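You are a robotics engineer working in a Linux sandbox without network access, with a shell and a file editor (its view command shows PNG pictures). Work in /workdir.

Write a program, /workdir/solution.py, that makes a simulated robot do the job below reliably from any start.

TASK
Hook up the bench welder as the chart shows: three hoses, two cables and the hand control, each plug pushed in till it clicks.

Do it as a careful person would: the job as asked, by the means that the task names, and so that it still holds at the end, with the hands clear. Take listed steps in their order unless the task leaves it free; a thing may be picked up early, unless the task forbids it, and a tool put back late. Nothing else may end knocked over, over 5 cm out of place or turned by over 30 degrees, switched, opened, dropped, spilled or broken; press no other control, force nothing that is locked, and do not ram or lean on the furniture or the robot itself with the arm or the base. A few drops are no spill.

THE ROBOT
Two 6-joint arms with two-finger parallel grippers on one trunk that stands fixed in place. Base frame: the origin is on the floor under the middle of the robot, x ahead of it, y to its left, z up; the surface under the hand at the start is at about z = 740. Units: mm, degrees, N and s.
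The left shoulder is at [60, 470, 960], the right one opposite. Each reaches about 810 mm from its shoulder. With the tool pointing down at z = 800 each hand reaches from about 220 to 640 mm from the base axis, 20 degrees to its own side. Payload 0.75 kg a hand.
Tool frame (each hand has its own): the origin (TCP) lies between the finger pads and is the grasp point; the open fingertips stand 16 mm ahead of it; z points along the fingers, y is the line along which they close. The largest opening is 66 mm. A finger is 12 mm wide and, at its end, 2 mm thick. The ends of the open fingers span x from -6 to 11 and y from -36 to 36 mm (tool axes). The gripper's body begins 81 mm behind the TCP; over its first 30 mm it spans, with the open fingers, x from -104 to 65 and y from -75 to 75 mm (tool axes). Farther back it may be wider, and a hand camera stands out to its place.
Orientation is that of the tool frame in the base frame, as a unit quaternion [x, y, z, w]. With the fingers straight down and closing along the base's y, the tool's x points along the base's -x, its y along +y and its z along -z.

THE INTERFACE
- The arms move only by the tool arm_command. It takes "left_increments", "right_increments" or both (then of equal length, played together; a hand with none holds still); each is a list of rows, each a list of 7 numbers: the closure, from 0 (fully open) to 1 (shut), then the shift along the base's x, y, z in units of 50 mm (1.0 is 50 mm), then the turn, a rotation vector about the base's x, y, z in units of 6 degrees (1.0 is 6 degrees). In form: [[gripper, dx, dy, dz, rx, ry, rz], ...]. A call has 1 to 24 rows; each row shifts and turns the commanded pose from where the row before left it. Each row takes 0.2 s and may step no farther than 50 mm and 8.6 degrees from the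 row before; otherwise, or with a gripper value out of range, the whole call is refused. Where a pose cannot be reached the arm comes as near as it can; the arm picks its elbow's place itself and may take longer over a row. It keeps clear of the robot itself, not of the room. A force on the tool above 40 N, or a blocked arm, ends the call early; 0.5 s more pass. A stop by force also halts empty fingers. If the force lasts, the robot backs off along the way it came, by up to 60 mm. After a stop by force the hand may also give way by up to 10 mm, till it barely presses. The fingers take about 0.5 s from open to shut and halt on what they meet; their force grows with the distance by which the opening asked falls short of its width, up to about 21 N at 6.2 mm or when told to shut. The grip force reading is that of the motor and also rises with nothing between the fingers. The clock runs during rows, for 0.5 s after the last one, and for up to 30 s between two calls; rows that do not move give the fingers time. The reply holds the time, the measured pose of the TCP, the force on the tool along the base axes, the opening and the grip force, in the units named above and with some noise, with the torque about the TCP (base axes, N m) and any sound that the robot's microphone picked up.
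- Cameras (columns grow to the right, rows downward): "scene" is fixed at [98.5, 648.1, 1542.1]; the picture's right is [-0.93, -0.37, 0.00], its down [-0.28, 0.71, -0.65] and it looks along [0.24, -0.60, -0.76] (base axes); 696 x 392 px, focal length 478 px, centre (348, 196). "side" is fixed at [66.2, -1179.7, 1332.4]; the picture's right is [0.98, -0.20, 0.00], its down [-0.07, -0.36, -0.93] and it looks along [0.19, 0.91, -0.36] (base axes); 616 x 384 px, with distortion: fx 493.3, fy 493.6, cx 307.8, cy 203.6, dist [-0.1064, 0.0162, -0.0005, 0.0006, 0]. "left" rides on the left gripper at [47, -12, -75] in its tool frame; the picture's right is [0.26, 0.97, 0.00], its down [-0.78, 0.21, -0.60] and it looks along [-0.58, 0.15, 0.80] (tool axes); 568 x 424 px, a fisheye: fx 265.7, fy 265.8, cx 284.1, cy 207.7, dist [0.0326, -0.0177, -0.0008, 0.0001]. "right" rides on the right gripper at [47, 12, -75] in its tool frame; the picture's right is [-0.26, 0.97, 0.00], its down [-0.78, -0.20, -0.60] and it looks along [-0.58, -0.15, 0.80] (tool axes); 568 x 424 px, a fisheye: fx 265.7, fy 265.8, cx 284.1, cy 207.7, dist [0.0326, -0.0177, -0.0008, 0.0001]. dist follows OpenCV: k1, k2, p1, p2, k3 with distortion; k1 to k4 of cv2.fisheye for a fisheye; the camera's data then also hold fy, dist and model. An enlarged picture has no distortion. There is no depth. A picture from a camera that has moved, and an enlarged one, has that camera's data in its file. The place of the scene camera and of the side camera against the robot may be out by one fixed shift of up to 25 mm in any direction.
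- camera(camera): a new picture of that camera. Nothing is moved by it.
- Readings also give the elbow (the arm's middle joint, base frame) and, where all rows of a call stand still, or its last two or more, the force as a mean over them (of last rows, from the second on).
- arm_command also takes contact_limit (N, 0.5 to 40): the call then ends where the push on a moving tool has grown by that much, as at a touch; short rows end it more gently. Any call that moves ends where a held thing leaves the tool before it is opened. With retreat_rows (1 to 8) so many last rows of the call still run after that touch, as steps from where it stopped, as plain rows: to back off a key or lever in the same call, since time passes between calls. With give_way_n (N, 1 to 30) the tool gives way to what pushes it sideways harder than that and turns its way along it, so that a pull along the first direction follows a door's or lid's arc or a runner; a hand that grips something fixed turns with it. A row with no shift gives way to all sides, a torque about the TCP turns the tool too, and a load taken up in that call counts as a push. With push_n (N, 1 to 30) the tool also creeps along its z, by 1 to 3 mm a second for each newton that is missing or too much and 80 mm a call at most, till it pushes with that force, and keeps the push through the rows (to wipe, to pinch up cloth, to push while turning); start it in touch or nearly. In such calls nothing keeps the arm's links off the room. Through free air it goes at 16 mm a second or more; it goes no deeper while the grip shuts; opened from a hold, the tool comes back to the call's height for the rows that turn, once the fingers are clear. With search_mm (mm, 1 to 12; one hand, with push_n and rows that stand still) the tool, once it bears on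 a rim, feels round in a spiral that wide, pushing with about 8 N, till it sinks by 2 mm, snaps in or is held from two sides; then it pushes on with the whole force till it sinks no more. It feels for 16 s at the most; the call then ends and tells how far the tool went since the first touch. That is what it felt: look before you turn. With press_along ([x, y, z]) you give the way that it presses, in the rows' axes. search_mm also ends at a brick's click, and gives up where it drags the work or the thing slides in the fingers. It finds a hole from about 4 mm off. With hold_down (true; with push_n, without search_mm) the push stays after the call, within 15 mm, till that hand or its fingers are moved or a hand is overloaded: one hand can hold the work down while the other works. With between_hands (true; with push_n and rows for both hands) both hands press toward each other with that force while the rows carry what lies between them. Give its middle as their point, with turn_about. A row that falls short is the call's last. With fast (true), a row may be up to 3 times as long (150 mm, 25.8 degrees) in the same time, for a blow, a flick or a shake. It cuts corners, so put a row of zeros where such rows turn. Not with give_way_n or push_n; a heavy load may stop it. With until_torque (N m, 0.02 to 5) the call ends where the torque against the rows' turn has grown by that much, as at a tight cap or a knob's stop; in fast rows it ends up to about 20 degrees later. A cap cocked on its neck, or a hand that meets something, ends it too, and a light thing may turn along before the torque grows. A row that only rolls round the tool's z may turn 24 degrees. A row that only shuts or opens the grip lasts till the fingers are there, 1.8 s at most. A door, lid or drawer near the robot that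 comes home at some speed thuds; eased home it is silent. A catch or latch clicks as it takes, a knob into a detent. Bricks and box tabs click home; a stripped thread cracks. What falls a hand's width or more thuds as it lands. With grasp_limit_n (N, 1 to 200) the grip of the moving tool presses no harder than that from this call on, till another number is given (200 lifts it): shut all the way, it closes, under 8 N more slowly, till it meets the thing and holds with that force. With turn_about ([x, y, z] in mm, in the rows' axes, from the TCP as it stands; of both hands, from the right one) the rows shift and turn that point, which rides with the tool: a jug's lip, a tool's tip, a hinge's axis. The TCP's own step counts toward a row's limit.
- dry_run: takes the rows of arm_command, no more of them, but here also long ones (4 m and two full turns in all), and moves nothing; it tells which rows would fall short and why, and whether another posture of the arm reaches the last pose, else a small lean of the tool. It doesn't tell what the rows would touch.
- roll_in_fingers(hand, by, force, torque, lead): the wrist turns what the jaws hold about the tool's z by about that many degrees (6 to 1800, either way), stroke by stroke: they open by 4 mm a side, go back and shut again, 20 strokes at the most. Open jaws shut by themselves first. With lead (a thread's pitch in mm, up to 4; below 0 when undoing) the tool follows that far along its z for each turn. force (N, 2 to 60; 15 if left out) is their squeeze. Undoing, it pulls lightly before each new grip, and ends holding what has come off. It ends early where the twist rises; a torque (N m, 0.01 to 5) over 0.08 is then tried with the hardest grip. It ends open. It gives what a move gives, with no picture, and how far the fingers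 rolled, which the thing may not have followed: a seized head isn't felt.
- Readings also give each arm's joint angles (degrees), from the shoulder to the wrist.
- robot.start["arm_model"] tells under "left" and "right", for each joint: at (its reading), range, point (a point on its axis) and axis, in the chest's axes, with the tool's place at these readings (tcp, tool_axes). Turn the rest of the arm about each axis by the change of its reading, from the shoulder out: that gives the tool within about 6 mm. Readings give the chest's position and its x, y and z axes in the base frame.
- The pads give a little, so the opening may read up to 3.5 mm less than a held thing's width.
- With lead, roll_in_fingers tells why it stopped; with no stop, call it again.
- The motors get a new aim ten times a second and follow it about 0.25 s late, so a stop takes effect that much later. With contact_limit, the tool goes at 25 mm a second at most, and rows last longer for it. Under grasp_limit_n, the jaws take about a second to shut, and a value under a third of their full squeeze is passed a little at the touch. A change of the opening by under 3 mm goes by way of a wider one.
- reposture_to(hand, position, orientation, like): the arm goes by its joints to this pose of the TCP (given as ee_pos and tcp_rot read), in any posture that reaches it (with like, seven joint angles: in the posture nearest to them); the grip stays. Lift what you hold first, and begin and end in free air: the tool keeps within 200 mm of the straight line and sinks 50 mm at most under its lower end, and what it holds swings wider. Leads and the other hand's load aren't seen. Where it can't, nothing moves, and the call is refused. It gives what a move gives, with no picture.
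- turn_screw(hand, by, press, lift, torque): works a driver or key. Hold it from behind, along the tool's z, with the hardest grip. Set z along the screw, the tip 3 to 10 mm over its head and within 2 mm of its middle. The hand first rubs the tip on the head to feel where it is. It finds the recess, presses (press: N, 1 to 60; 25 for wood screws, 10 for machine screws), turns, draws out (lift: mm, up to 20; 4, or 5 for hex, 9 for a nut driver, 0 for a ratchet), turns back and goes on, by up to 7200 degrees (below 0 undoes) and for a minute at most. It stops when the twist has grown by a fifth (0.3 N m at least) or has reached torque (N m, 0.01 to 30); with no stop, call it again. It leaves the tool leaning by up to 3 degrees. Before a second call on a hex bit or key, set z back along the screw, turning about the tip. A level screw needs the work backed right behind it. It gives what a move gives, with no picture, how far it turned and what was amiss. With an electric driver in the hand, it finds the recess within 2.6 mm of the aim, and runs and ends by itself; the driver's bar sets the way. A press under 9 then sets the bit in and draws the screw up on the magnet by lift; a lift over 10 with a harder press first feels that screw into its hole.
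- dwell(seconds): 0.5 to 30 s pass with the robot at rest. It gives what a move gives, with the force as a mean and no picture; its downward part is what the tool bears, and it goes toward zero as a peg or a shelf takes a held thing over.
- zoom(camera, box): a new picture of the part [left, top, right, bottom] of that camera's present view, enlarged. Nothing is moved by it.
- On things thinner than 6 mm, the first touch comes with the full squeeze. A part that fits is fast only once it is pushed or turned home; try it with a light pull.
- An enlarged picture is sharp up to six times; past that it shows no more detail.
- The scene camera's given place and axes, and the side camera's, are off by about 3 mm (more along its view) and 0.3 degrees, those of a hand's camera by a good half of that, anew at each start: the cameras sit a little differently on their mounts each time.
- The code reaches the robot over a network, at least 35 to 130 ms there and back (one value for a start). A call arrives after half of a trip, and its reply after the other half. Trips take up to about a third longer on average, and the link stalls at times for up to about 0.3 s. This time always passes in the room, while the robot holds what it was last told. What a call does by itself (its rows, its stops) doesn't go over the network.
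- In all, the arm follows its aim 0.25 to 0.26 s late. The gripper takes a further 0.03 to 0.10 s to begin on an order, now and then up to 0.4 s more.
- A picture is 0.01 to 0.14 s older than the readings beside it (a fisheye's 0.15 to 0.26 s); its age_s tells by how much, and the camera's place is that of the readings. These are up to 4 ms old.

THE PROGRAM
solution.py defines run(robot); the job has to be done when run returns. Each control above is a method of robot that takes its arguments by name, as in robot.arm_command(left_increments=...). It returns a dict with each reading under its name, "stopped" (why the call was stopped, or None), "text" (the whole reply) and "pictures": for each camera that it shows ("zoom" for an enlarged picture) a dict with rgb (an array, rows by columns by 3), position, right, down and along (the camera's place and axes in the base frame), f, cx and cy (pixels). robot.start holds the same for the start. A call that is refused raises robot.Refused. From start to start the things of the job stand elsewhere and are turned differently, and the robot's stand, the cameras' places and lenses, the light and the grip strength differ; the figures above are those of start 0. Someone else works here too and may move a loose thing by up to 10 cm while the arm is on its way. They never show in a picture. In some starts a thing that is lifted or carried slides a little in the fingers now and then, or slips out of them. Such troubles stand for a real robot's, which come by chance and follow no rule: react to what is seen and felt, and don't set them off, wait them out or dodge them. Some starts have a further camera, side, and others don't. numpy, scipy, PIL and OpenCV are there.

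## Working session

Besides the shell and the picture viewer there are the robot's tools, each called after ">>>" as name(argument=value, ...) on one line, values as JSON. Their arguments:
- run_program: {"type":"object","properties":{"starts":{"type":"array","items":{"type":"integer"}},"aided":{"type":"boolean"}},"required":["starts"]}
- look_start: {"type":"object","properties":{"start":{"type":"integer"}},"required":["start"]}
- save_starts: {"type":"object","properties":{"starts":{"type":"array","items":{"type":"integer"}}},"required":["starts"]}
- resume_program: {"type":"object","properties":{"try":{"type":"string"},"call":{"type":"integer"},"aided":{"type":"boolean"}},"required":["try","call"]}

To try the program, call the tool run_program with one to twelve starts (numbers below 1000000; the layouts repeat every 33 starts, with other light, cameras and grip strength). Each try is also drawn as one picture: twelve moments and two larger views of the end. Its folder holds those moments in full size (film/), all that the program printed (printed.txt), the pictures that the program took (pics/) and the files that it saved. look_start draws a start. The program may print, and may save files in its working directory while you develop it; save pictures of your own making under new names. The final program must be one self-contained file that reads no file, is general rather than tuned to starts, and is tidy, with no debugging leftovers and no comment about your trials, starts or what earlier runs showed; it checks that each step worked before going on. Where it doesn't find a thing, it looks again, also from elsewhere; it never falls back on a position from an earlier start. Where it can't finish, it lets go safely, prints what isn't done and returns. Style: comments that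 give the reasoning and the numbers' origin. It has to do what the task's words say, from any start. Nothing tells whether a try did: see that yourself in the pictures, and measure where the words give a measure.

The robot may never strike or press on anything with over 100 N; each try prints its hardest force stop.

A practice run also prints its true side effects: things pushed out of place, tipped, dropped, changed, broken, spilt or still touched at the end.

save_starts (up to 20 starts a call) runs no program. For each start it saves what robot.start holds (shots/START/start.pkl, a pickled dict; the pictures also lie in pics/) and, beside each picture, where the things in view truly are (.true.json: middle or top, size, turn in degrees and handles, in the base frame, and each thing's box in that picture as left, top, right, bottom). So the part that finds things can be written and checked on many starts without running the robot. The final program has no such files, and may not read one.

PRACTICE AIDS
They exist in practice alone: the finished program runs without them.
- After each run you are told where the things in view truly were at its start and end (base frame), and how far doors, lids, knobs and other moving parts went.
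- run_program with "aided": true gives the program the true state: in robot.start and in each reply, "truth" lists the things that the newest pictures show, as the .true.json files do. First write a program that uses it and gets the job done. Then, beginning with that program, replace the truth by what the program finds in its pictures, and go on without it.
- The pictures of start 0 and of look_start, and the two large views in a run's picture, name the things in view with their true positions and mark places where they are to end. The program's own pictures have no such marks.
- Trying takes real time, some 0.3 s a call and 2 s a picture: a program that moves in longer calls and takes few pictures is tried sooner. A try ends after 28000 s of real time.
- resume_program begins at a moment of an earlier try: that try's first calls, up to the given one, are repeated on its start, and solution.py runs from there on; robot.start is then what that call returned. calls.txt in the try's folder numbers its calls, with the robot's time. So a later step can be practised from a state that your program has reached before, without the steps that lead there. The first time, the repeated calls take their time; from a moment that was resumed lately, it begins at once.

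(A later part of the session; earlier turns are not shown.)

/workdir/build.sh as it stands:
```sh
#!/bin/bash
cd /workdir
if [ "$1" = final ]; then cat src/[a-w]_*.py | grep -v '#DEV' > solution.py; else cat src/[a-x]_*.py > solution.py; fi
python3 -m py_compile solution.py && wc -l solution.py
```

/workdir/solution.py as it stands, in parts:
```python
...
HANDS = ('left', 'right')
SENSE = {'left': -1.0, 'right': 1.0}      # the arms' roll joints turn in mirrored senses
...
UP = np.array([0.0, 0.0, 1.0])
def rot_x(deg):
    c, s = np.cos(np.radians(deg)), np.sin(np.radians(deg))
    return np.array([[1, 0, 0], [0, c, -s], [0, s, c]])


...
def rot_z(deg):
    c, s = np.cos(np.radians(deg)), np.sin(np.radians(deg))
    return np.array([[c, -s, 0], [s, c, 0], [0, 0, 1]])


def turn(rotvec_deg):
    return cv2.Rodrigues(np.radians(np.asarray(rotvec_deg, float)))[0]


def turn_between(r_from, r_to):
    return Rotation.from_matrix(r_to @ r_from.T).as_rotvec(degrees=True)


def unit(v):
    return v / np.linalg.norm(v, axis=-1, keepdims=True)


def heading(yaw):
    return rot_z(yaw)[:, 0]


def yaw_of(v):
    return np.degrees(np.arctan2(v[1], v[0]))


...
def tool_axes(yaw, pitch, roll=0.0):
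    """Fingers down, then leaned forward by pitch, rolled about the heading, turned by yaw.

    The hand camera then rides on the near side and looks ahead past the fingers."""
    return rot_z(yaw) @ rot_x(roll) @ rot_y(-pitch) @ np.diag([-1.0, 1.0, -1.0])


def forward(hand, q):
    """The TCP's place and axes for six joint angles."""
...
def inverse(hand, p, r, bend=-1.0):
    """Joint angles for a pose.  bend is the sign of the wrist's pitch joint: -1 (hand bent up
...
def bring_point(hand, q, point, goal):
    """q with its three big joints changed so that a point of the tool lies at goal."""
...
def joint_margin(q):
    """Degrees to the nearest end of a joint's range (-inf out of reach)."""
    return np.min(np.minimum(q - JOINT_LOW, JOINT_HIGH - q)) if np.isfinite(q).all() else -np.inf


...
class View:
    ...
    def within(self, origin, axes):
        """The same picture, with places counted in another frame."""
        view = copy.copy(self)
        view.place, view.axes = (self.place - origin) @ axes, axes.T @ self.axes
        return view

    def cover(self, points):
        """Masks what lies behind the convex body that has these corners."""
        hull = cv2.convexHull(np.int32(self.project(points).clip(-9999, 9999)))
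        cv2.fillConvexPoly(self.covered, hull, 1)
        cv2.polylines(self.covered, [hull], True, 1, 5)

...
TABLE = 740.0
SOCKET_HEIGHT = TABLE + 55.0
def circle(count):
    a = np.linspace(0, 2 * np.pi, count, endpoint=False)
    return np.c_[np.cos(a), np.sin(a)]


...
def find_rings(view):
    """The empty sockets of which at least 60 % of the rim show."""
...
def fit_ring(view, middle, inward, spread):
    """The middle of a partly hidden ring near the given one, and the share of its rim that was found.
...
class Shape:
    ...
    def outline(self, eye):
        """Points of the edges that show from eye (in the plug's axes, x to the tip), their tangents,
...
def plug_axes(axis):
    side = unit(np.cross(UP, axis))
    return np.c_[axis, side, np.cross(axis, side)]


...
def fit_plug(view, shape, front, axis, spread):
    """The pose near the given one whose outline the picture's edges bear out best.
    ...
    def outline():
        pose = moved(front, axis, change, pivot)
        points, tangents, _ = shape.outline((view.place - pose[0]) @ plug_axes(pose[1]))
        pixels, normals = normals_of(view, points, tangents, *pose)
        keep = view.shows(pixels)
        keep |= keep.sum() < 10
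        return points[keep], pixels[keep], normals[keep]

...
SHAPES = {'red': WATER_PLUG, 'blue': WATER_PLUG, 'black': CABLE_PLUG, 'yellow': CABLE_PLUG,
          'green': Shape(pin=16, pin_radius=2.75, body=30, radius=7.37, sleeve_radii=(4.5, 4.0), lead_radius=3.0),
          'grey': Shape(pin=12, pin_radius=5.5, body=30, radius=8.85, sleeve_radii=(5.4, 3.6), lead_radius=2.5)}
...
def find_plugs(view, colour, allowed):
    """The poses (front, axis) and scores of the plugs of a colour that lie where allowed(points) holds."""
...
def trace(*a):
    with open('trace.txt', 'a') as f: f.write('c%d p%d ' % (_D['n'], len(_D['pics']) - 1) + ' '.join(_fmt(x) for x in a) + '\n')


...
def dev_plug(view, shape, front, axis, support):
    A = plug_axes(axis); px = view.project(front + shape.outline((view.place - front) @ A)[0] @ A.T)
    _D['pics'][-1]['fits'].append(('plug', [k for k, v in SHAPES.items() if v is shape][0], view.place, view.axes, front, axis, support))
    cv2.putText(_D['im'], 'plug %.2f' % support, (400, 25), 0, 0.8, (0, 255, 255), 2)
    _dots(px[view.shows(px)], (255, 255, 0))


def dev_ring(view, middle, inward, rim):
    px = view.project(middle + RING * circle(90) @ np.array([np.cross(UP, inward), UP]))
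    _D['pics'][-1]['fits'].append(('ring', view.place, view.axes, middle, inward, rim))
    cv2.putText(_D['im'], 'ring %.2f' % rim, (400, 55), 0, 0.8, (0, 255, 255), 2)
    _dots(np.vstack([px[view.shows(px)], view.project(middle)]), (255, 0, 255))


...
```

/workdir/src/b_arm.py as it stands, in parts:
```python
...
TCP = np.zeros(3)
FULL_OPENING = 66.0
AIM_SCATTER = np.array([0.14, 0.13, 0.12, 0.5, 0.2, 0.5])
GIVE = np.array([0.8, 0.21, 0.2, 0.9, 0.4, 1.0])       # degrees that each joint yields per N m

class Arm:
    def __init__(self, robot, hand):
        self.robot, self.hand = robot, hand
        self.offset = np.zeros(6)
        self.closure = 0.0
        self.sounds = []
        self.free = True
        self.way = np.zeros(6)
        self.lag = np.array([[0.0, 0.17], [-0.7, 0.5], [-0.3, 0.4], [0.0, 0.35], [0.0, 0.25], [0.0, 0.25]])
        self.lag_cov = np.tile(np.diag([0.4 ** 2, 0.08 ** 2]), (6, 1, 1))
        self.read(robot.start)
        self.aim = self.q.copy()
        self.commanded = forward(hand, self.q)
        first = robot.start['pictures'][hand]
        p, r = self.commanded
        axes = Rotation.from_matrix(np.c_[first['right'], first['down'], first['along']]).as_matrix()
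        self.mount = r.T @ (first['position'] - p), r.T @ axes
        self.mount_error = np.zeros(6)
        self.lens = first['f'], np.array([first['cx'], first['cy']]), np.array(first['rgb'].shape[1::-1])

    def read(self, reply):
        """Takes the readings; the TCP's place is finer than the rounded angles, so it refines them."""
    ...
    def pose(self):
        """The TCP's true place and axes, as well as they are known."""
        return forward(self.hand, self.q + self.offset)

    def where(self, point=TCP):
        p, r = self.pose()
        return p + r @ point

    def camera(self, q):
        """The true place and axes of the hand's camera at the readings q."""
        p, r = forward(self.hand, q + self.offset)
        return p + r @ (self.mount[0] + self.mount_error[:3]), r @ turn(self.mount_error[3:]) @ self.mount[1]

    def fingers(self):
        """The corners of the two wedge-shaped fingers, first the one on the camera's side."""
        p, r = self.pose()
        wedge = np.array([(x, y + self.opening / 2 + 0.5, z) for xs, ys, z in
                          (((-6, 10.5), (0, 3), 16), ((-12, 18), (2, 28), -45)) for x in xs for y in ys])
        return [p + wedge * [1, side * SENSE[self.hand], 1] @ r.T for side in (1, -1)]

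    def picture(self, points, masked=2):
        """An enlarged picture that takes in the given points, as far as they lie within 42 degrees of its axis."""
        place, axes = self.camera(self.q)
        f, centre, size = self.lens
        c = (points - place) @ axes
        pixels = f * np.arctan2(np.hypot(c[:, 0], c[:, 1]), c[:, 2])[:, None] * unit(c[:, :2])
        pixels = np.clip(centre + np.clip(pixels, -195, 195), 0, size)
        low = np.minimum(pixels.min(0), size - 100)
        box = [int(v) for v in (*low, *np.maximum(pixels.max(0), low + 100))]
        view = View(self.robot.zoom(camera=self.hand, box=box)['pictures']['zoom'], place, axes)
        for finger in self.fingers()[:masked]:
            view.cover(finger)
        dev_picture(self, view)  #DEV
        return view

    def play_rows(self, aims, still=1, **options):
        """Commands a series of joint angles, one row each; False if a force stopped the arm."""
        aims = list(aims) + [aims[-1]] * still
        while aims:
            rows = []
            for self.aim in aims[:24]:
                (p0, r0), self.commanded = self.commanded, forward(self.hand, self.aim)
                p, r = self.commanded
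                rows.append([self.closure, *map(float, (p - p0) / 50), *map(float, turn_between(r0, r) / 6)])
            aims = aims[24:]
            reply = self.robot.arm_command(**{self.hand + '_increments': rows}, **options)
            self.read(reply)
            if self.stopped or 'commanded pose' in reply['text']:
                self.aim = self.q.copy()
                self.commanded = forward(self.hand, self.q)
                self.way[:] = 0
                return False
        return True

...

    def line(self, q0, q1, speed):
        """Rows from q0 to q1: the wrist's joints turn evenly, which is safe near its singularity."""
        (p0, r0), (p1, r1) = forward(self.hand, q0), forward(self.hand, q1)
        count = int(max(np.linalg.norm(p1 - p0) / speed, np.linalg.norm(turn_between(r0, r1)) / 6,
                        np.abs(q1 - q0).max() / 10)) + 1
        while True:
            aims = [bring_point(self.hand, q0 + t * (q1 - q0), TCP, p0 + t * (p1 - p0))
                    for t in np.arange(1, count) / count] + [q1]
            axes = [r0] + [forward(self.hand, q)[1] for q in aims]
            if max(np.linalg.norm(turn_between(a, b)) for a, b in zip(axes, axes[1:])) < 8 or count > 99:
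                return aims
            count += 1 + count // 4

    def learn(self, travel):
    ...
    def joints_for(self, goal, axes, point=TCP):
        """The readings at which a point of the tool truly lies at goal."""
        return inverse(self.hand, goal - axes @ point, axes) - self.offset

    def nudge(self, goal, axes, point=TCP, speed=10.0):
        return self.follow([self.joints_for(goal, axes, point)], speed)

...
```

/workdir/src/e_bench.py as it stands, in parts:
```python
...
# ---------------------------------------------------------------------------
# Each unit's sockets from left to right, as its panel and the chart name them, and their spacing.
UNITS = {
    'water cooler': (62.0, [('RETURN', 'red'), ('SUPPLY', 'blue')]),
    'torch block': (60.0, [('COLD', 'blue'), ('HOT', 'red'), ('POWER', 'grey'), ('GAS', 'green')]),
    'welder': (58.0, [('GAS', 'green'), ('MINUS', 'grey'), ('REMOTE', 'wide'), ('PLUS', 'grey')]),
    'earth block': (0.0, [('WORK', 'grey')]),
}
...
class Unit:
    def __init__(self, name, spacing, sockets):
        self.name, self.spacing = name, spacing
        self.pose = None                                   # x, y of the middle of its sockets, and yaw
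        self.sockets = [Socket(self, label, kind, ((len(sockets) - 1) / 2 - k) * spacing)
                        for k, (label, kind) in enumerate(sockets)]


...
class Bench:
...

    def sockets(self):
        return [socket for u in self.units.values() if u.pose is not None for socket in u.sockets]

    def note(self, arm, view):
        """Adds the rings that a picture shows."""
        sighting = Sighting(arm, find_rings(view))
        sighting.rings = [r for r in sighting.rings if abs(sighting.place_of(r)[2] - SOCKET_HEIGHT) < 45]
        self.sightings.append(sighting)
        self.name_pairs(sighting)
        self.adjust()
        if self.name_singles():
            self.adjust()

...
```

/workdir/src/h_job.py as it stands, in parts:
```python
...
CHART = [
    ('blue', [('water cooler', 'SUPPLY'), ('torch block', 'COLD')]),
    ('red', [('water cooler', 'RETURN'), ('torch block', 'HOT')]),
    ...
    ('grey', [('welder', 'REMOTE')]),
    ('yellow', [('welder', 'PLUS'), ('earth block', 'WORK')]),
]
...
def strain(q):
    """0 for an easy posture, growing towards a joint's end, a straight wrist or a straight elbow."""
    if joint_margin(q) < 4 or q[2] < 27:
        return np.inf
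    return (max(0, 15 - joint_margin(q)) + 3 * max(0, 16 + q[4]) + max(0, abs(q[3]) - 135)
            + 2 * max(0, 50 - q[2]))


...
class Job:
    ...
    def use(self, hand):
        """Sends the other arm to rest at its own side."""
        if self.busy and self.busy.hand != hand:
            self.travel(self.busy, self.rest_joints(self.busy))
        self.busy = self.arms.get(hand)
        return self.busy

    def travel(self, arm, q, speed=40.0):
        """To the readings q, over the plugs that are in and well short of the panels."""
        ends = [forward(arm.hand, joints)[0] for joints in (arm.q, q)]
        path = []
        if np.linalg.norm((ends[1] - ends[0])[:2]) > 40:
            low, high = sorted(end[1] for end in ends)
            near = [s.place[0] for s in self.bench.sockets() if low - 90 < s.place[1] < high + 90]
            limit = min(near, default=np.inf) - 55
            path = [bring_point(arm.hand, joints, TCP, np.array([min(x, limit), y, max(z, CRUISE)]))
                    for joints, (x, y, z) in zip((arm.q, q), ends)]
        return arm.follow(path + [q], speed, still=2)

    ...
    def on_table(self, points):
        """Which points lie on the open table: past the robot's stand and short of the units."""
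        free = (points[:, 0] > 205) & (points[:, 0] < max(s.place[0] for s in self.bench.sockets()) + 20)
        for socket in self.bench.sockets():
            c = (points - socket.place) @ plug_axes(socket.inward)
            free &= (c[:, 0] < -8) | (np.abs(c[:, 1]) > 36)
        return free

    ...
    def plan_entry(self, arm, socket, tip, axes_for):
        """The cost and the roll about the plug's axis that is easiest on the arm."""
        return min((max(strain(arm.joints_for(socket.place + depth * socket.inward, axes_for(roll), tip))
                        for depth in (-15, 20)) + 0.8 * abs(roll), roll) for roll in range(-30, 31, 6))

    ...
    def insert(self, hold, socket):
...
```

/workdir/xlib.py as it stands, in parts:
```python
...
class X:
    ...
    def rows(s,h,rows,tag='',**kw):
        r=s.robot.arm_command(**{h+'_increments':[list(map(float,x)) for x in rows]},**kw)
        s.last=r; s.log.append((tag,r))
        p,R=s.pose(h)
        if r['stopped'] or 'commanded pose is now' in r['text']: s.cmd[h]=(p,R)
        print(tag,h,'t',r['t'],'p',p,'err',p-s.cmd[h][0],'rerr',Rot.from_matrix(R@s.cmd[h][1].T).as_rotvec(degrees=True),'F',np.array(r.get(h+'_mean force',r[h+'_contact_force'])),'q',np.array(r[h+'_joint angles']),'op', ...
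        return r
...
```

View /workdir/v/a.png

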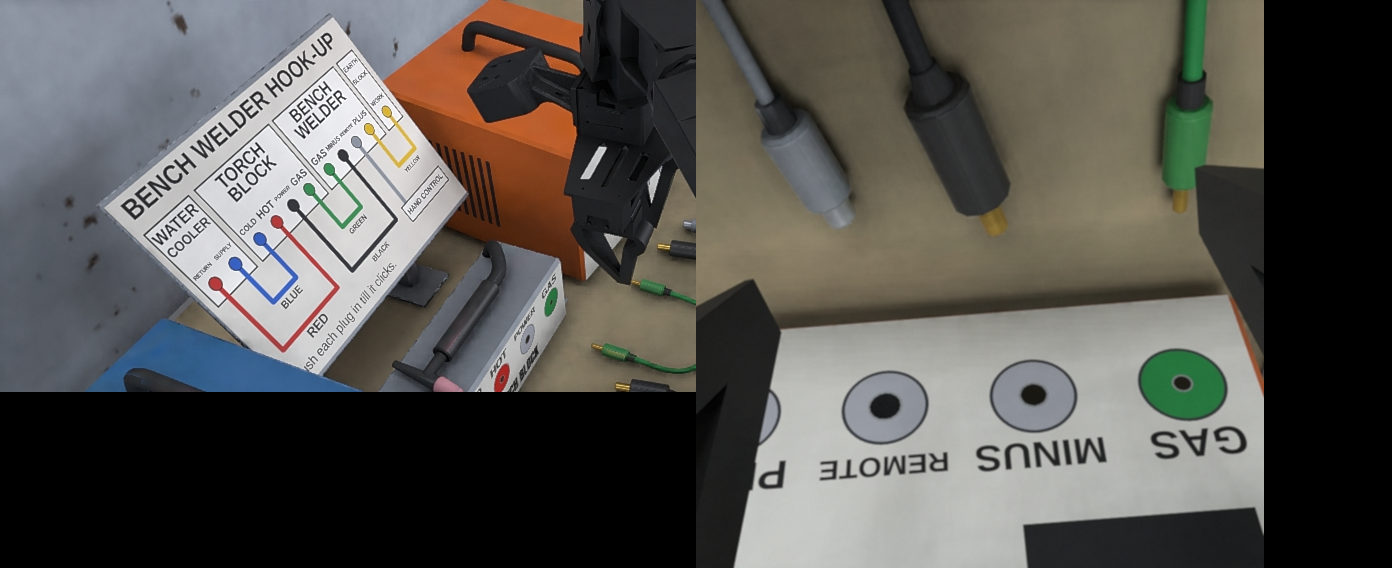

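```bash
cd /workdir && python3 - <<'EOF'
import re
s=open('src/b_arm.py').read()
a=s.index("    def play_rows(self"); b=s.index("    def line(self")
s=s[:a]+'''    def play_rows(self, aims, still):
        """Commands a series of joint angles, one row each, and then holds the last for so many rows."""
        aims = list(aims) + [aims[-1]] * still
        while aims:
            rows, (p0, r0) = [], self.commanded
            for p, r in (forward(self.hand, aim) for aim in aims[:24]):
                rows.append([self.closure, *map(float, (p - p0) / 50), *map(float, turn_between(r0, r) / 6)])
                p0, r0 = p, r
            self.read(self.robot.arm_command(**{self.hand + '_increments': rows}))
            self.aim = self.q.copy() if self.stopped else aims[:24][-1]       # a stop commands the measured pose
            if self.stopped:
                raise Setback('the arm was stopped')
            aims = aims[24:]

    def aim_for(self, goal, start):
        """The command that brings the joints from start to goal."""
        change = goal - start
        # A joint with next to nothing to do is parked inside its play, where it sticks.
        self.way = np.where(np.abs(change) > 0.4 * AIM_SCATTER, np.sign(change), 0.0)
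        return goal + self.lag[:, 0] + self.way * self.lag[:, 1]

    def follow(self, path, speed=10.0, still=1, free=True):
        """Goes through a list of joint readings at speed mm a row; free says that nothing will be touched."""
        start, aims = self.q.copy(), [self.aim]
        for last, goal in zip([start] + path, path):
            aims += self.line(aims[-1], self.aim_for(goal, last), speed)
        self.play_rows(aims[1:], still)
        if free:
            self.learn(np.abs(self.q - start).max())

    def relax(self):
        """Stays where it is, but stops pressing."""
        self.follow([self.q], 25.0, free=False)

    def press(self, goal, point, forces):
        """Goes for the readings goal and, at a point of the tool, pushes with each of the forces in turn.

        The waist is four times as soft as the elbow, so merely aiming too deep would push askew
        and jam a pin.  Instead each joint's aim leads by what it yields under its share of the force."""
        places = np.array([[p + r @ point for p, r in (forward(self.hand, goal + self.offset + k * step) for k in (0, 1))]
                           for step in 0.01 * np.eye(6)])
        levers = (places[:, 1] - places[:, 0]) / 1000 / np.radians(0.01)
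        unloaded, aims = self.aim_for(goal, self.q), [self.aim]
        for force in forces:
            aims += self.line(aims[-1], unloaded + GIVE * (levers @ force), 12.0)
        self.play_rows(aims[1:], 2)

'''+s[b:]
a=s.index("    def nudge(self")
s=s[:a]+'''    def nudge(self, goal, axes, speed=10.0, free=True):
        self.follow([self.joints_for(goal, axes)], speed, free=free)

    def grip(self, opening):
        self.closure = float(np.clip(1 - opening / FULL_OPENING, 0, 1))
        self.play_rows([self.aim], 3)

    def reposture(self, q):
        """To the readings q by the robot's own joint move, which also makes the commanded pose known."""
        p, r = forward(self.hand, q)
        like = [float(a) for a in np.insert(q, 2, 0.0)]
        self.read(self.robot.reposture_to(hand=self.hand, position=p.tolist(), like=like,
                                          orientation=Rotation.from_matrix(r).as_quat().tolist()))
        self.aim = self.q.copy() if self.stopped else q.copy()
'''
s=s.replace("""        self.free = True
""","").replace("""        self.commanded = forward(hand, self.q)
        first = robot.start['pictures'][hand]
        p, r = self.commanded
""","""        first = robot.start['pictures'][hand]
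        p, r = forward(hand, self.q)
""").replace("rows, (p0, r0) = [], self.commanded","rows, (p0, r0) = [], forward(self.hand, self.aim)")
s=s.replace('''class Arm:
''','''class Setback(Exception):
    """A step didn't work out; the plug in hand is tried anew."""


class Arm:
''')
s=s.replace("def picture(self, points, masked=2):","def picture(self, points, masked=2):")
open('src/b_arm.py','w').write(s)

s=open('src/e_bench.py').read()
s=s.replace('''# Each unit's sockets from left to right, as its panel and the chart name them, and their spacing.
UNITS = {
    'water cooler': (62.0, [''','''# Each unit's width with its feet, the spacing of its sockets, and those from left to right as its panel names them.
UNITS = {
    'water cooler': (156.0, 62.0, [''').replace("'torch block': (60.0,","'torch block': (290.0, 60.0,").replace("'welder': (58.0,","'welder': (236.0, 58.0,").replace("'earth block': (0.0,","'earth block': (130.0, 0.0,")
s=s.replace("""    def __init__(self, name, spacing, sockets):
        self.name, self.spacing = name, spacing""","""    def __init__(self, name, width, spacing, sockets):
        self.name, self.width, self.spacing = name, width, spacing""")
s=s.replace('''    def note(self, arm, view):''','''    def clearance(self, points):
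        """How far each point lies in front of the units or beside them, seen from above."""
        gaps = [np.maximum(-c[:, 0], np.abs(c[:, 1]) - u.width / 2) for u in self.units.values() if u.pose is not None
                for c in [(points - u.pose * [1, 1, 0]) @ rot_z(u.pose[2])]]
        return np.min(gaps, 0) if gaps else np.full(len(points), np.inf)

    def note(self, arm, view):''')
open('src/e_bench.py','w').write(s)
EOF
cat > src/h_hold.py <<'EOF'


# ---------------------------------------------------------------------------
# A plug in the hand, and bringing it home.
# ---------------------------------------------------------------------------
# The fingers lean 42 degrees: with less the gripper's body meets a tall panel, with more the camera meets the table.
PITCH = 42.0
LEVEL = tool_axes(0, PITCH)
FINGER_DROP = 20.0        # the fingertips' lowest corner under the TCP at that lean
FINGER_REACH = 15.5       # and their foremost corner ahead of it
ENTERED = 4.3             # a pin that is caught on the hole's edge reads up to 3.3 mm deep


def box_round(middle, half):
    return middle + np.array([(i, j, k) for i in (-1, 0, 1) for j in (-1, 0, 1) for k in (-1, 1)]) * half


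class Hold:
    """A plug in the fingers.  Its pose is counted in the hand's level frame: the TCP, with the axes
    that are the base's when the tool has the axes LEVEL."""

    def __init__(self, arm, shape, front, axis):
        self.arm, self.shape = arm, shape
        origin, axes = self.frame()
        # Shutting the fingers centres the plug between them and lines it up with them.
        self.front, self.axis = (front - origin) @ axes * [1, 0, 1], unit(axis @ axes * [1, 0, 1])

    def frame(self):
        p, r = self.arm.pose()
        return p, r @ LEVEL.T

    @property
    def tip(self):
        """The pin's tip in the tool's axes."""
        return (self.front + self.shape.pin * self.axis) @ LEVEL

    def feel(self):
        if abs(self.arm.opening - 2 * self.shape.radius + 1.0) > 2.0:       # the pads give by about 1 mm
            raise Setback('the fingers do not hold the plug')

    def axes_for(self, socket, roll):
        """The tool's axes that point the plug into a socket."""
        return plug_axes(socket.inward) @ rot_x(roll) @ plug_axes(self.axis).T @ LEVEL

    def measure(self, ring, spread):
        """Fits the plug's pose to a new picture, which is returned with the plug and the fingers masked."""
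        self.feel()
        origin, axes = self.frame()
        body = origin + axes @ (self.front - 0.7 * self.shape.body * self.axis)
        view = self.arm.picture(np.vstack([box_round(body, [4, 19, 19]), box_round(ring, [1, 20, 22])]), masked=1)
        # The second, wider search is for a plug that has slid or tipped in the fingers.
        near, far = (fit_plug(view.within(origin, axes), self.shape, self.front, self.axis, doubt)
                     for doubt in (spread, [6, 1, 4, 1, 10]))
        trace('   fits', near[0], near[1] * 57.3, near[2], far[0], far[1] * 57.3, far[2])  #DEV
        self.front, self.axis, support = far if far[2] > near[2] + 0.06 else near
        dev_plug(view.within(origin, axes), self.shape, self.front, self.axis, support)  #DEV
        # Tipped by over 9 degrees, or held too near its front, it would bring the hand against the panel.
        if support < 0.42 or abs(self.axis[2]) > 0.16 or self.front[0] < FINGER_REACH + 1:
            raise Setback('the plug lies badly in the fingers')
        rims = [(s, *(r * c)) for s, r in self.shape.profile[:6] for c in circle(16)]
        view.cover(origin + (self.front + rims @ plug_axes(self.axis).T) @ axes.T)
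        view.cover(self.arm.fingers()[1])
        return view


class Entry:
    """The way of a held plug into its socket.  Places are those of the pin's tip, counted from the
    middle of the hole: inward, sideways and up."""

    def __init__(self, hold, socket, roll):
        self.hold, self.arm, self.socket, self.roll = hold, hold.arm, socket, roll
        self.hole, self.axes = socket.place, plug_axes(socket.inward)

    def joints(self, *place):
        return self.arm.joints_for(self.hole + self.axes @ place, self.hold.axes_for(self.socket, self.roll), self.hold.tip)

    def tip(self):
        return (self.arm.where(self.hold.tip) - self.hole) @ self.axes

    def press(self, place, force, wiggle=0.0):
        """Pushes with a force; a wiggle of so many N goes once round it to free a pin that has caught."""
        round_it = [force + wiggle * np.r_[0, c] for c in circle(12)] if wiggle else []
        self.arm.press(self.joints(*place), self.hold.tip, [self.axes @ f for f in [force, *round_it, force]])
        self.hold.feel()

    def sight(self, plug_doubt, ring_doubt):
        """Measures the plug and the ring in one picture, so that the camera's own errors cancel."""
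        view = self.hold.measure(self.hole, plug_doubt)
        hole, rim = fit_ring(view, self.hole, self.socket.inward, ring_doubt)
        dev_ring(view, hole, self.socket.inward, rim)  #DEV
        trace('   ring', (hole - self.socket.place) @ self.axes, rim, 'tip', self.tip())  #DEV
        if rim > 0.12:
            self.hole = hole
        return rim > 0.12

    def enter(self):
        """Sets the pin into the hole, which takes it from 1.5 mm off."""
        arm = self.arm
        for tried, off in enumerate([(0, 0), (0, 0), (0, 0.8), (0, -0.8), (0.8, 0), (-0.8, 0)]):
            # From 20 mm out all joints go on one way, which takes up their play and tells their lag.
            arm.follow([self.joints(-20, 0, 0)], free=not tried)
            arm.follow([self.joints(-11, 0, 0)], still=2)
            self.sight([0.7, 0.4, 0.7, 0.7, 1.5], [0.5, 1, 1])
            for depth in (-7, -3.5):
                arm.follow([self.joints(depth, *off)])
            near = self.tip()  #DEV
            for force, wiggle in ((4, 0), (5, 3)):
                self.press((4, *off), np.array([force, 0, 0]), wiggle)
                trace('enter', tried, wiggle, near, self.tip(), arm.force @ self.axes)  #DEV
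                if self.tip()[0] > ENTERED:
                    return
                if self.tip()[0] < 1.5:           # flat on the ring: more force would only tip the plug
                    break
        raise Setback('the pin does not find the hole')

    def push(self):
        """Pushes ever harder till the latch clicks.  It takes some 12 N; the fingers slide at about 25."""
        arm, sideways = self.arm, np.zeros(2)
        arm.sounds.clear()
        for force in (4, 9, 14, 18, 21, 24):
            depth, *off = self.tip()
            sideways -= 3.0 * (off - np.clip(off, -0.8, 0.8))       # 3 N for each mm that the hand strays beyond the pin's play
            self.press((min(depth + 3, self.hold.shape.pin), 0, 0), np.r_[force, sideways], 4.0 * (force > 20))
            trace('push', force, sideways, self.tip() - [self.hold.shape.pin, 0, 0], arm.force @ self.axes, arm.sounds)  #DEV
            if arm.sounds:
                break
        arm.relax()
        return any('snap' in sound for sound in arm.sounds)
EOF
rm src/h_job.py; cat > src/i_job.py <<'EOF'


# ---------------------------------------------------------------------------
# The job.
# ---------------------------------------------------------------------------
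# The chart, in the task's order: hoses, cables, hand control.  Each lead's left socket comes first.
# Blue goes before red, whose loop passes round it.
CHART = [
    ('blue', [('water cooler', 'SUPPLY'), ('torch block', 'COLD')]),
    ('red', [('water cooler', 'RETURN'), ('torch block', 'HOT')]),
    ('green', [('torch block', 'GAS'), ('welder', 'GAS')]),
    ('black', [('torch block', 'POWER'), ('welder', 'MINUS')]),
    ('yellow', [('welder', 'PLUS'), ('earth block', 'WORK')]),
    ('grey', [('welder', 'REMOTE')]),
]
CRUISE = 850.0            # at this height of the TCP the fingers pass over plugs that are in
WIDE_OPEN = 56.0
MIRROR = {hand: np.array([1.0, -SENSE[hand], 1.0]) for hand in HANDS}
# Views of the panels: the TCP's place and the tool's yaw and roll for the left hand, mirrored for the right.
# They lean and turn by turns, which tells the joints' offsets apart.
SURVEY = [(340, 470, 875, 0, 0), (340, 400, 885, -18, 8), (340, 270, 880, 12, -8),
          (340, 170, 890, -15, 8), (340, 70, 870, 8, 0), (340, 30, 885, -22, -8)]
SECOND_SURVEY = [(320, 560, 880, 0, 0), (360, 440, 870, 10, 0), (320, 330, 870, 0, 0),
                 (360, 220, 880, -5, 0), (320, 120, 875, 0, 0), (330, 0, 880, -10, 0)]


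def strain(q):
    """0 for an easy posture, growing towards a joint's end, a straight wrist or a straight elbow."""
    if joint_margin(q) < 4 or q[2] < 27:
        return np.inf
    return (max(0, 15 - joint_margin(q)) + 3 * max(0, 16 + q[4]) + max(0, abs(q[3]) - 135)
            + 2 * max(0, 50 - q[2]))


def hand_corners(opening):
    """The outermost points of a hand in the tool's axes: fingertips, fingers' roots, rails, bracket, camera."""
    y = opening / 2
    half = np.array([(-6, y + 3, 16), (-12, y + 28, -45), (-25, y + 42, -81), (-104, 22, -95), (65, 30, -81)])
    return np.vstack([half, half * [1, -1, 1]])


class End:
    """One plug of a lead and the socket that it belongs in."""

    def __init__(self, colour, socket):
        self.colour, self.shape, self.socket = colour, SHAPES[colour], socket
        self.other = None             # the lead's other end
        self.seen = None              # where it was last seen on the table
        self.clicked = self.done = False
        self.tries = 0
        self.trouble = 'its socket was not found'


class Job:
    def __init__(self, robot):
        self.robot = robot
        self.arms = {hand: Arm(robot, hand) for hand in HANDS}
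        self.bench = Bench(list(self.arms.values()))
        self.busy = None              # the arm that is away from its rest
        self.taken_from = None        # the readings at which that arm took the plug it holds from the table
        self.ends = []
        for colour, sockets in CHART:
            ends = [End(colour, self.bench.socket(*names)) for names in sockets]
            if len(ends) == 2:
                ends[0].other, ends[1].other = ends[1], ends[0]
            self.ends += ends

    # -- getting about ------------------------------------------------------
    def rest_joints(self, arm):
        return arm.joints_for(MIRROR[arm.hand] * [320, 400, 905], tool_axes(0, 56))

    def use(self, hand):
        """Sends the other arm to rest at its own side."""
        if self.busy and self.busy.hand != hand:
            self.travel(self.busy, self.rest_joints(self.busy))
        self.busy = self.arms.get(hand)
        return self.busy

    def travel(self, arm, q, speed=40.0):
        """To the readings q, over the plugs that are in and well short of the panels."""
        ends = [forward(arm.hand, joints)[0] for joints in (arm.q, q)]
        path = []
        if np.linalg.norm((ends[1] - ends[0])[:2]) > 40:
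            low, high = sorted(end[1] for end in ends)
            near = [s.place[0] for s in self.bench.sockets() if low - 90 < s.place[1] < high + 90]
            limit = min(near, default=np.inf) - 80
            path = [bring_point(arm.hand, joints, TCP, np.array([min(x, limit), y, max(z, CRUISE)]))
                    for joints, (x, y, z) in zip((arm.q, q), ends)]
        arm.follow(path + [q], speed, still=2)

    def cost(self, arm, place, axes, opening):
        """How awkward a pose is: for the joints, and for coming within 5 mm of a unit."""
        gap = self.bench.clearance(place + hand_corners(opening) @ axes.T).min()
        return strain(arm.joints_for(place, axes)) + (6 * max(0, 5 - gap) if gap > -2 else np.inf)

    # -- looking ------------------------------------------------------------
    def survey(self):
        """Each hand looks along the panels from its own side to the middle; again, if a unit is missing."""
        for arm in reversed(self.arms.values()):
            arm.follow([inverse(arm.hand, MIRROR[arm.hand] * [300, 400, 1050], tool_axes(0, 0), 1)], 40.0)
            arm.reposture(self.rest_joints(arm))
        for views in (SURVEY, SECOND_SURVEY):
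            for hand in HANDS:
                arm, side = self.use(hand), -SENSE[hand]
                for *place, yaw, roll in views:
                    self.travel(arm, arm.joints_for(MIRROR[hand] * place, tool_axes(side * yaw, 54, side * roll)))
                    ahead = (arm.where() + 170 * heading(side * yaw)) * [1, 1, 0] + SOCKET_HEIGHT * UP
                    self.bench.note(arm, arm.picture(box_round(ahead, [65, 105, 35])))
            trace('bench', [(u.pose) for u in self.bench.units.values()], [(a.offset, a.mount_error) for a in self.arms.values()])  #DEV
            if all(u.pose is not None for u in self.bench.units.values()):
                break

    def on_table(self, points):
        """Which points lie on the open table: past the robot's stand and short of the units."""
        last = max(socket.place[0] for socket in self.bench.sockets())
        return (points[:, 0] > 205) & (points[:, 0] < last + 20) & (self.bench.clearance(points) > 6)

    def look(self, spot, yaw):
        """A picture of the table round a spot, from about 200 mm; None if no arm can take it."""
        options = []
        for arm in self.arms.values():
            for swing in (0, -15, 15, -30, 30):
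                place = (spot - 60 * heading(yaw + swing)) * [1, 1, 0] + (CRUISE + 8) * UP
                for pitch in (36, 44, 52):
                    axes = tool_axes(yaw + swing, pitch)
                    cost = self.cost(arm, place, axes, FULL_OPENING) + abs(swing) + pitch + 0.2 * SENSE[arm.hand] * spot[1]
                    options.append((cost - 15 * (arm is self.busy), arm.hand, arm.joints_for(place, axes)))
        cost, hand, q = min(options, key=lambda option: option[0])
        if np.isinf(cost):
            return None
        arm = self.use(hand)
        self.travel(arm, q)
        if arm.opening < WIDE_OPEN - 5:
            arm.grip(WIDE_OPEN)
        return arm.picture(box_round(spot * [1, 1, 0] + TABLE * UP, [80, 100, 10]))

    def plugs_in(self, view, end, allowed):
        """The plugs of the end's colour that a picture shows by both their colours and their outline."""
        plugs = []
        for front, axis, score in find_plugs(view, end.colour, allowed)[:4]:
            front, axis, support = fit_plug(view, end.shape, front, axis, [3, 2, 3, 4, 2])
            dev_plug(view, end.shape, front, axis, support)  #DEV
            trace('   plug', end.colour, front, yaw_of(axis), np.degrees(axis[2]), 'score', score, 'support', support)  #DEV
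            if score + support > 1.5:
                plugs.append((front, axis))
        return plugs

    def seek(self, end):
        """Finds the end's plug on the table.  Of two loose ones it is that on its socket's side."""
        loose = [end] + [e for e in [end.other] if e and not e.done and e.socket.unit.pose is not None]
        yaw = yaw_of(end.socket.inward)
        spots = [e.socket.place - 100 * e.socket.inward for e in loose]
        spots += [end.socket.place + rot_z(yaw) @ [-back, aside, 0] for back in (100, 200) for aside in (0, 120, -120, 240, -240)][1:]
        if end.seen is not None:
            spots.insert(0, end.seen - 30 * end.socket.inward)
        found = []
        for spot in spots:
            view = self.look(spot, yaw + (0, 15, -15)[end.tries % 3])
            for front, axis in self.plugs_in(view, end, self.on_table) if view else ():
                if all(np.linalg.norm(front - known[0]) > 20 for known in found):
                    found.append((front, axis))
            if len(found) >= len(loose):
                break
        if not found:
            raise Setback('the plug was not found')
        found = found[:len(loose)]
        if len(found) == 2:
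            found.sort(key=lambda plug: plug[0] @ (end.other.socket.place - end.socket.place) * 1.0)
            end.other.seen = found[1][0]
        end.seen = found[0][0]
        return found[0]

    def inspect(self, end):
        """Looks at the end's socket and notes whether it is done.  Returns the pose of a plug that is only part way in."""
        socket, shape = end.socket, end.shape
        axes = tool_axes(yaw_of(socket.inward), PITCH + 4)
        place = socket.place - 56 * socket.inward + 48 * UP
        arm = self.use(min(HANDS, key=lambda hand: self.cost(self.arms[hand], place, axes, WIDE_OPEN) + 25 * (self.arms[hand] is not self.busy)))
        self.travel(arm, arm.joints_for(place, axes))
        if arm.opening < WIDE_OPEN - 5:
            arm.grip(WIDE_OPEN)
        view = arm.picture(box_round(socket.place - 15 * socket.inward, [25, 40, 30]))
        empty = any(np.linalg.norm(view.place + view.axes @ ring.middle - socket.place) < 15 for ring in find_rings(view))
        hole = fit_ring(view, socket.place, socket.inward, [1.5, 2, 2])[0]
        front, axis, support = max((fit_plug(view, shape, hole - out * socket.inward, socket.inward, [3, 0.7, 1, 1.5, 1 + out / 3])
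                                    for out in (0, 7)), key=lambda fit: fit[2])
        dev_plug(view, shape, front, axis, support)  #DEV
        # Short of its latch a plug stands out by 4 mm or more.
        stands_out = support > 0.4 and (hole - front) @ socket.inward > 3
        end.done = end.clicked = end.clicked and not empty and not stands_out
        trace('inspect', end.colour, socket.label, (front - hole) @ plug_axes(socket.inward), support, 'hole', hole - socket.place, 'empty', empty, 'DONE' if end.done else 'OPEN')  #DEV
        return None if end.done or empty or support < 0.4 else (front, axis)

    # -- one plug -----------------------------------------------------------
    def grasp_place(self, shape, front, axis):
        """The TCP far enough back for the hand to clear the panel when the plug is home, and so high that
        the fingertips are level with the plug's underside."""
        return front - (13 + shape.body / 4) * axis + (FINGER_DROP - shape.radius) * UP

    def plan_entry(self, arm, end, tip, axes_for):
        """The cost and the roll about the plug's axis that is easiest on the arm."""
        socket = end.socket
        return min((max(self.cost(arm, socket.place + depth * socket.inward - axes_for(roll) @ tip, axes_for(roll), 2 * end.shape.radius)
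                        for depth in (-15, end.shape.pin - 3)) + 0.8 * abs(roll), roll) for roll in range(-30, 31, 6))

    def plan_grasp(self, end, front, axis):
        """The hand, and by how much it may be turned from the plug's heading: shutting turns the plug too."""
        place, level = self.grasp_place(end.shape, front, axis), plug_axes(heading(yaw_of(axis)))
        tip = (front + end.shape.pin * axis - place) @ level @ LEVEL
        options = []
        for arm in self.arms.values():
            later = self.plan_entry(arm, end, tip, lambda roll: plug_axes(end.socket.inward) @ rot_x(roll) @ LEVEL)[0]
            for swing in range(-32, 33, 8):
                axes = tool_axes(yaw_of(axis) + swing, PITCH)
                cost = max(self.cost(arm, place, axes, 2 * end.shape.radius + 20), self.cost(arm, place + 35 * UP - 6 * axis, axes, WIDE_OPEN))
                options.append((cost + later + 2 * abs(swing) + 5 * (arm is not self.busy), arm.hand, swing))
        cost, hand, swing = min(options)
        trace('plan', cost, hand, swing)  #DEV
        if np.isinf(cost):
            raise Setback('the plug lies out of reach')
        return hand, swing

    def pick(self, end):
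        """Takes the end's plug from the table."""
        shape = end.shape
        front, axis = self.seek(end)
        for _ in range(3):                    # it may have been moved while the arm was on its way
            hand, swing = self.plan_grasp(end, front, axis)
            arm = self.use(hand)
            self.travel(arm, arm.joints_for(self.grasp_place(shape, front, axis) + 35 * UP - 6 * axis, tool_axes(yaw_of(axis) + swing, PITCH)))
            if arm.opening < WIDE_OPEN - 5:
                arm.grip(WIDE_OPEN)
            before, middle = (front, axis), front - shape.body / 2 * axis
            plugs = self.plugs_in(arm.picture(box_round(middle, [30, 34, 8])), end, lambda points: np.linalg.norm(points - middle, axis=1) < 45)
            if not plugs:
                raise Setback('the plug is no longer where it lay')
            front, axis = plugs[0]
            if np.linalg.norm(front - before[0]) < 15 and axis @ before[1] > 0.97:
                break
        end.seen = front
        axes, place = tool_axes(yaw_of(axis) + swing, PITCH), self.grasp_place(shape, front, axis)
        # A later try opens by another margin, in case a finger came down on a neighbour.
        arm.grip(2 * shape.radius + (14, 8, 22)[end.tries % 3] + 0.5 * abs(swing))
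        for height in (18, 6):
            arm.nudge(place + height * UP, axes)
        arm.nudge(place - 1.5 * UP, axes, 4.0, free=False)        # the fingertips feel for the table
        trace('touch', arm.where() - place, arm.force)  #DEV
        arm.relax()
        if arm.where()[2] > place[2] + 5:
            raise Setback('the fingers came down on something')
        self.taken_from = arm.q.copy()
        hold = self.shut_on(arm, shape, front, axis)
        trace('shut', arm.where() - place, arm.force, arm.opening, hold.front)  #DEV
        arm.nudge(place + 25 * UP - 12 * axis, axes, free=False)
        return hold

    def shut_on(self, arm, shape, front, axis):
        arm.grip(0)
        hold = Hold(arm, shape, front, axis)
        hold.feel()
        return hold

    def pull_out(self, end, front, axis):
        """Takes a plug that is only part way in from its socket, with a fresh grip."""
        arm, shape, inward = self.busy, end.shape, end.socket.inward
        axes, place = plug_axes(axis) @ LEVEL, self.grasp_place(shape, front, axis)
        arm.grip(2 * shape.radius + 14)
        for away in (25, 8, 0):
            arm.nudge(place - away * axes[:, 2], axes)
        hold = self.shut_on(arm, shape, front, axis)
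        self.taken_from = self.table_joints(arm, end)
        arm.nudge(place - (shape.pin + 15) * inward, axes, 5.0, free=False)
        return hold

    def table_joints(self, arm, end):
        """The readings that lay a plug on the table in front of its socket."""
        place = (end.socket.place - 95 * end.socket.inward) * [1, 1, 0] + (TABLE + FINGER_DROP) * UP
        return arm.joints_for(place, tool_axes(yaw_of(end.socket.inward), PITCH))

    def let_go(self, arm):
        """Opens a little, so as to touch no neighbour, and draws back along the fingers."""
        arm.relax()
        if arm.closure == 1:
            arm.grip(arm.opening + 13)
        self.taken_from = None
        p, r = arm.pose()
        arm.nudge(p - 45 * r[:, 2], r, 15.0, free=False)

    def plug_in(self, end, hold):
        arm = hold.arm
        roll = self.plan_entry(arm, end, hold.tip, lambda roll: hold.axes_for(end.socket, roll))[1]
        entry = Entry(hold, end.socket, roll)
        # Held a little low and to the camera's side, the plug stands against the white panel and the ring shows whole.
        self.travel(arm, entry.joints(-18, 9 * SENSE[arm.hand], -10), 25.0)
        if not entry.sight([2.5, 1.5, 2.5, 1.5, 4], [3, 4, 4]):
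            raise Setback('the socket does not show')
        entry.enter()
        end.clicked = entry.push()
        if not end.clicked:
            raise Setback('the plug did not click')
        self.let_go(arm)

    def back_off(self):
        """After a setback: lays down what is held, where it was taken, and gets the hand into the open."""
        arm = self.busy
        if arm.closure == 1 and arm.opening > 3 and self.taken_from is not None:
            arm.relax()
            p, r = arm.pose()
            if p[2] > TABLE + FINGER_DROP + 10:
                arm.nudge(p - 30 * (r @ LEVEL.T)[:, 0], r, 6.0, free=False)
                p, r = forward(arm.hand, self.taken_from + arm.offset)
                self.travel(arm, arm.joints_for(p + 20 * UP, r), 25.0)
                arm.nudge(p + 2 * UP, r, 6.0, free=False)
        self.let_go(arm)

    def connect(self, end):
        """One try at one plug."""
        trace('=====', end.colour, end.socket.label, 'try', end.tries, end.socket.place)  #DEV
        try:
            part_way = self.inspect(end) if end.tries else None
            if not end.done:
                self.plug_in(end, self.pull_out(end, *part_way) if part_way else self.pick(end))
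                self.inspect(end)
                end.trouble = 'the plug does not stay in'
        except (Setback, self.robot.Refused) as trouble:
            trace('SETBACK', trouble)  #DEV
            end.trouble = str(trouble)
            self.recover()
        end.tries += 1

    def recover(self):
        for _ in range(3):
            try:
                return self.back_off()
            except (Setback, self.robot.Refused) as trouble:
                trace('SETBACK in recovery', trouble)  #DEV
                self.taken_from = None        # what cannot be carried back is let go where it is

    def run(self):
        self.survey()
        ends = [end for end in self.ends if end.socket.unit.pose is not None]
        # Work on a later lead can clear the way for a plug, or loosen one: so several rounds, each ending with a look at all.
        for tries in (4, 7, 10):
            for end in ends:
                while not end.done and end.tries < tries:
                    self.connect(end)
            for end in sorted(ends, key=lambda end: end.socket.place[1]):
                self.inspect(end)
            if all(end.done for end in ends):
                break
        self.use(None)
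        for end in self.ends:
            if not end.done:
                print(f'Not done: the {end.colour} plug is not in {end.socket}: {end.trouble}.')
        if all(end.done for end in self.ends):
            print('All eleven plugs have clicked and are still in.')


def run(robot):
    Job(robot).run()
EOF
python3 - <<'EOF'
s=open('/workdir/src/e_bench.py').read()
s=s.replace('''    def sockets(self):
        return''','''    def socket(self, name, label):
        return next(socket for socket in self.units[name].sockets if socket.label == label)

    def sockets(self):
        """The sockets whose places are known."""
        return''')
open('/workdir/src/e_bench.py','w').write(s)
EOF
./build.sh; python3 -m pyflakes solution.py 2>&1 | head
```

```text
1391 solution.py
python3.13: No module named pyflakes
```

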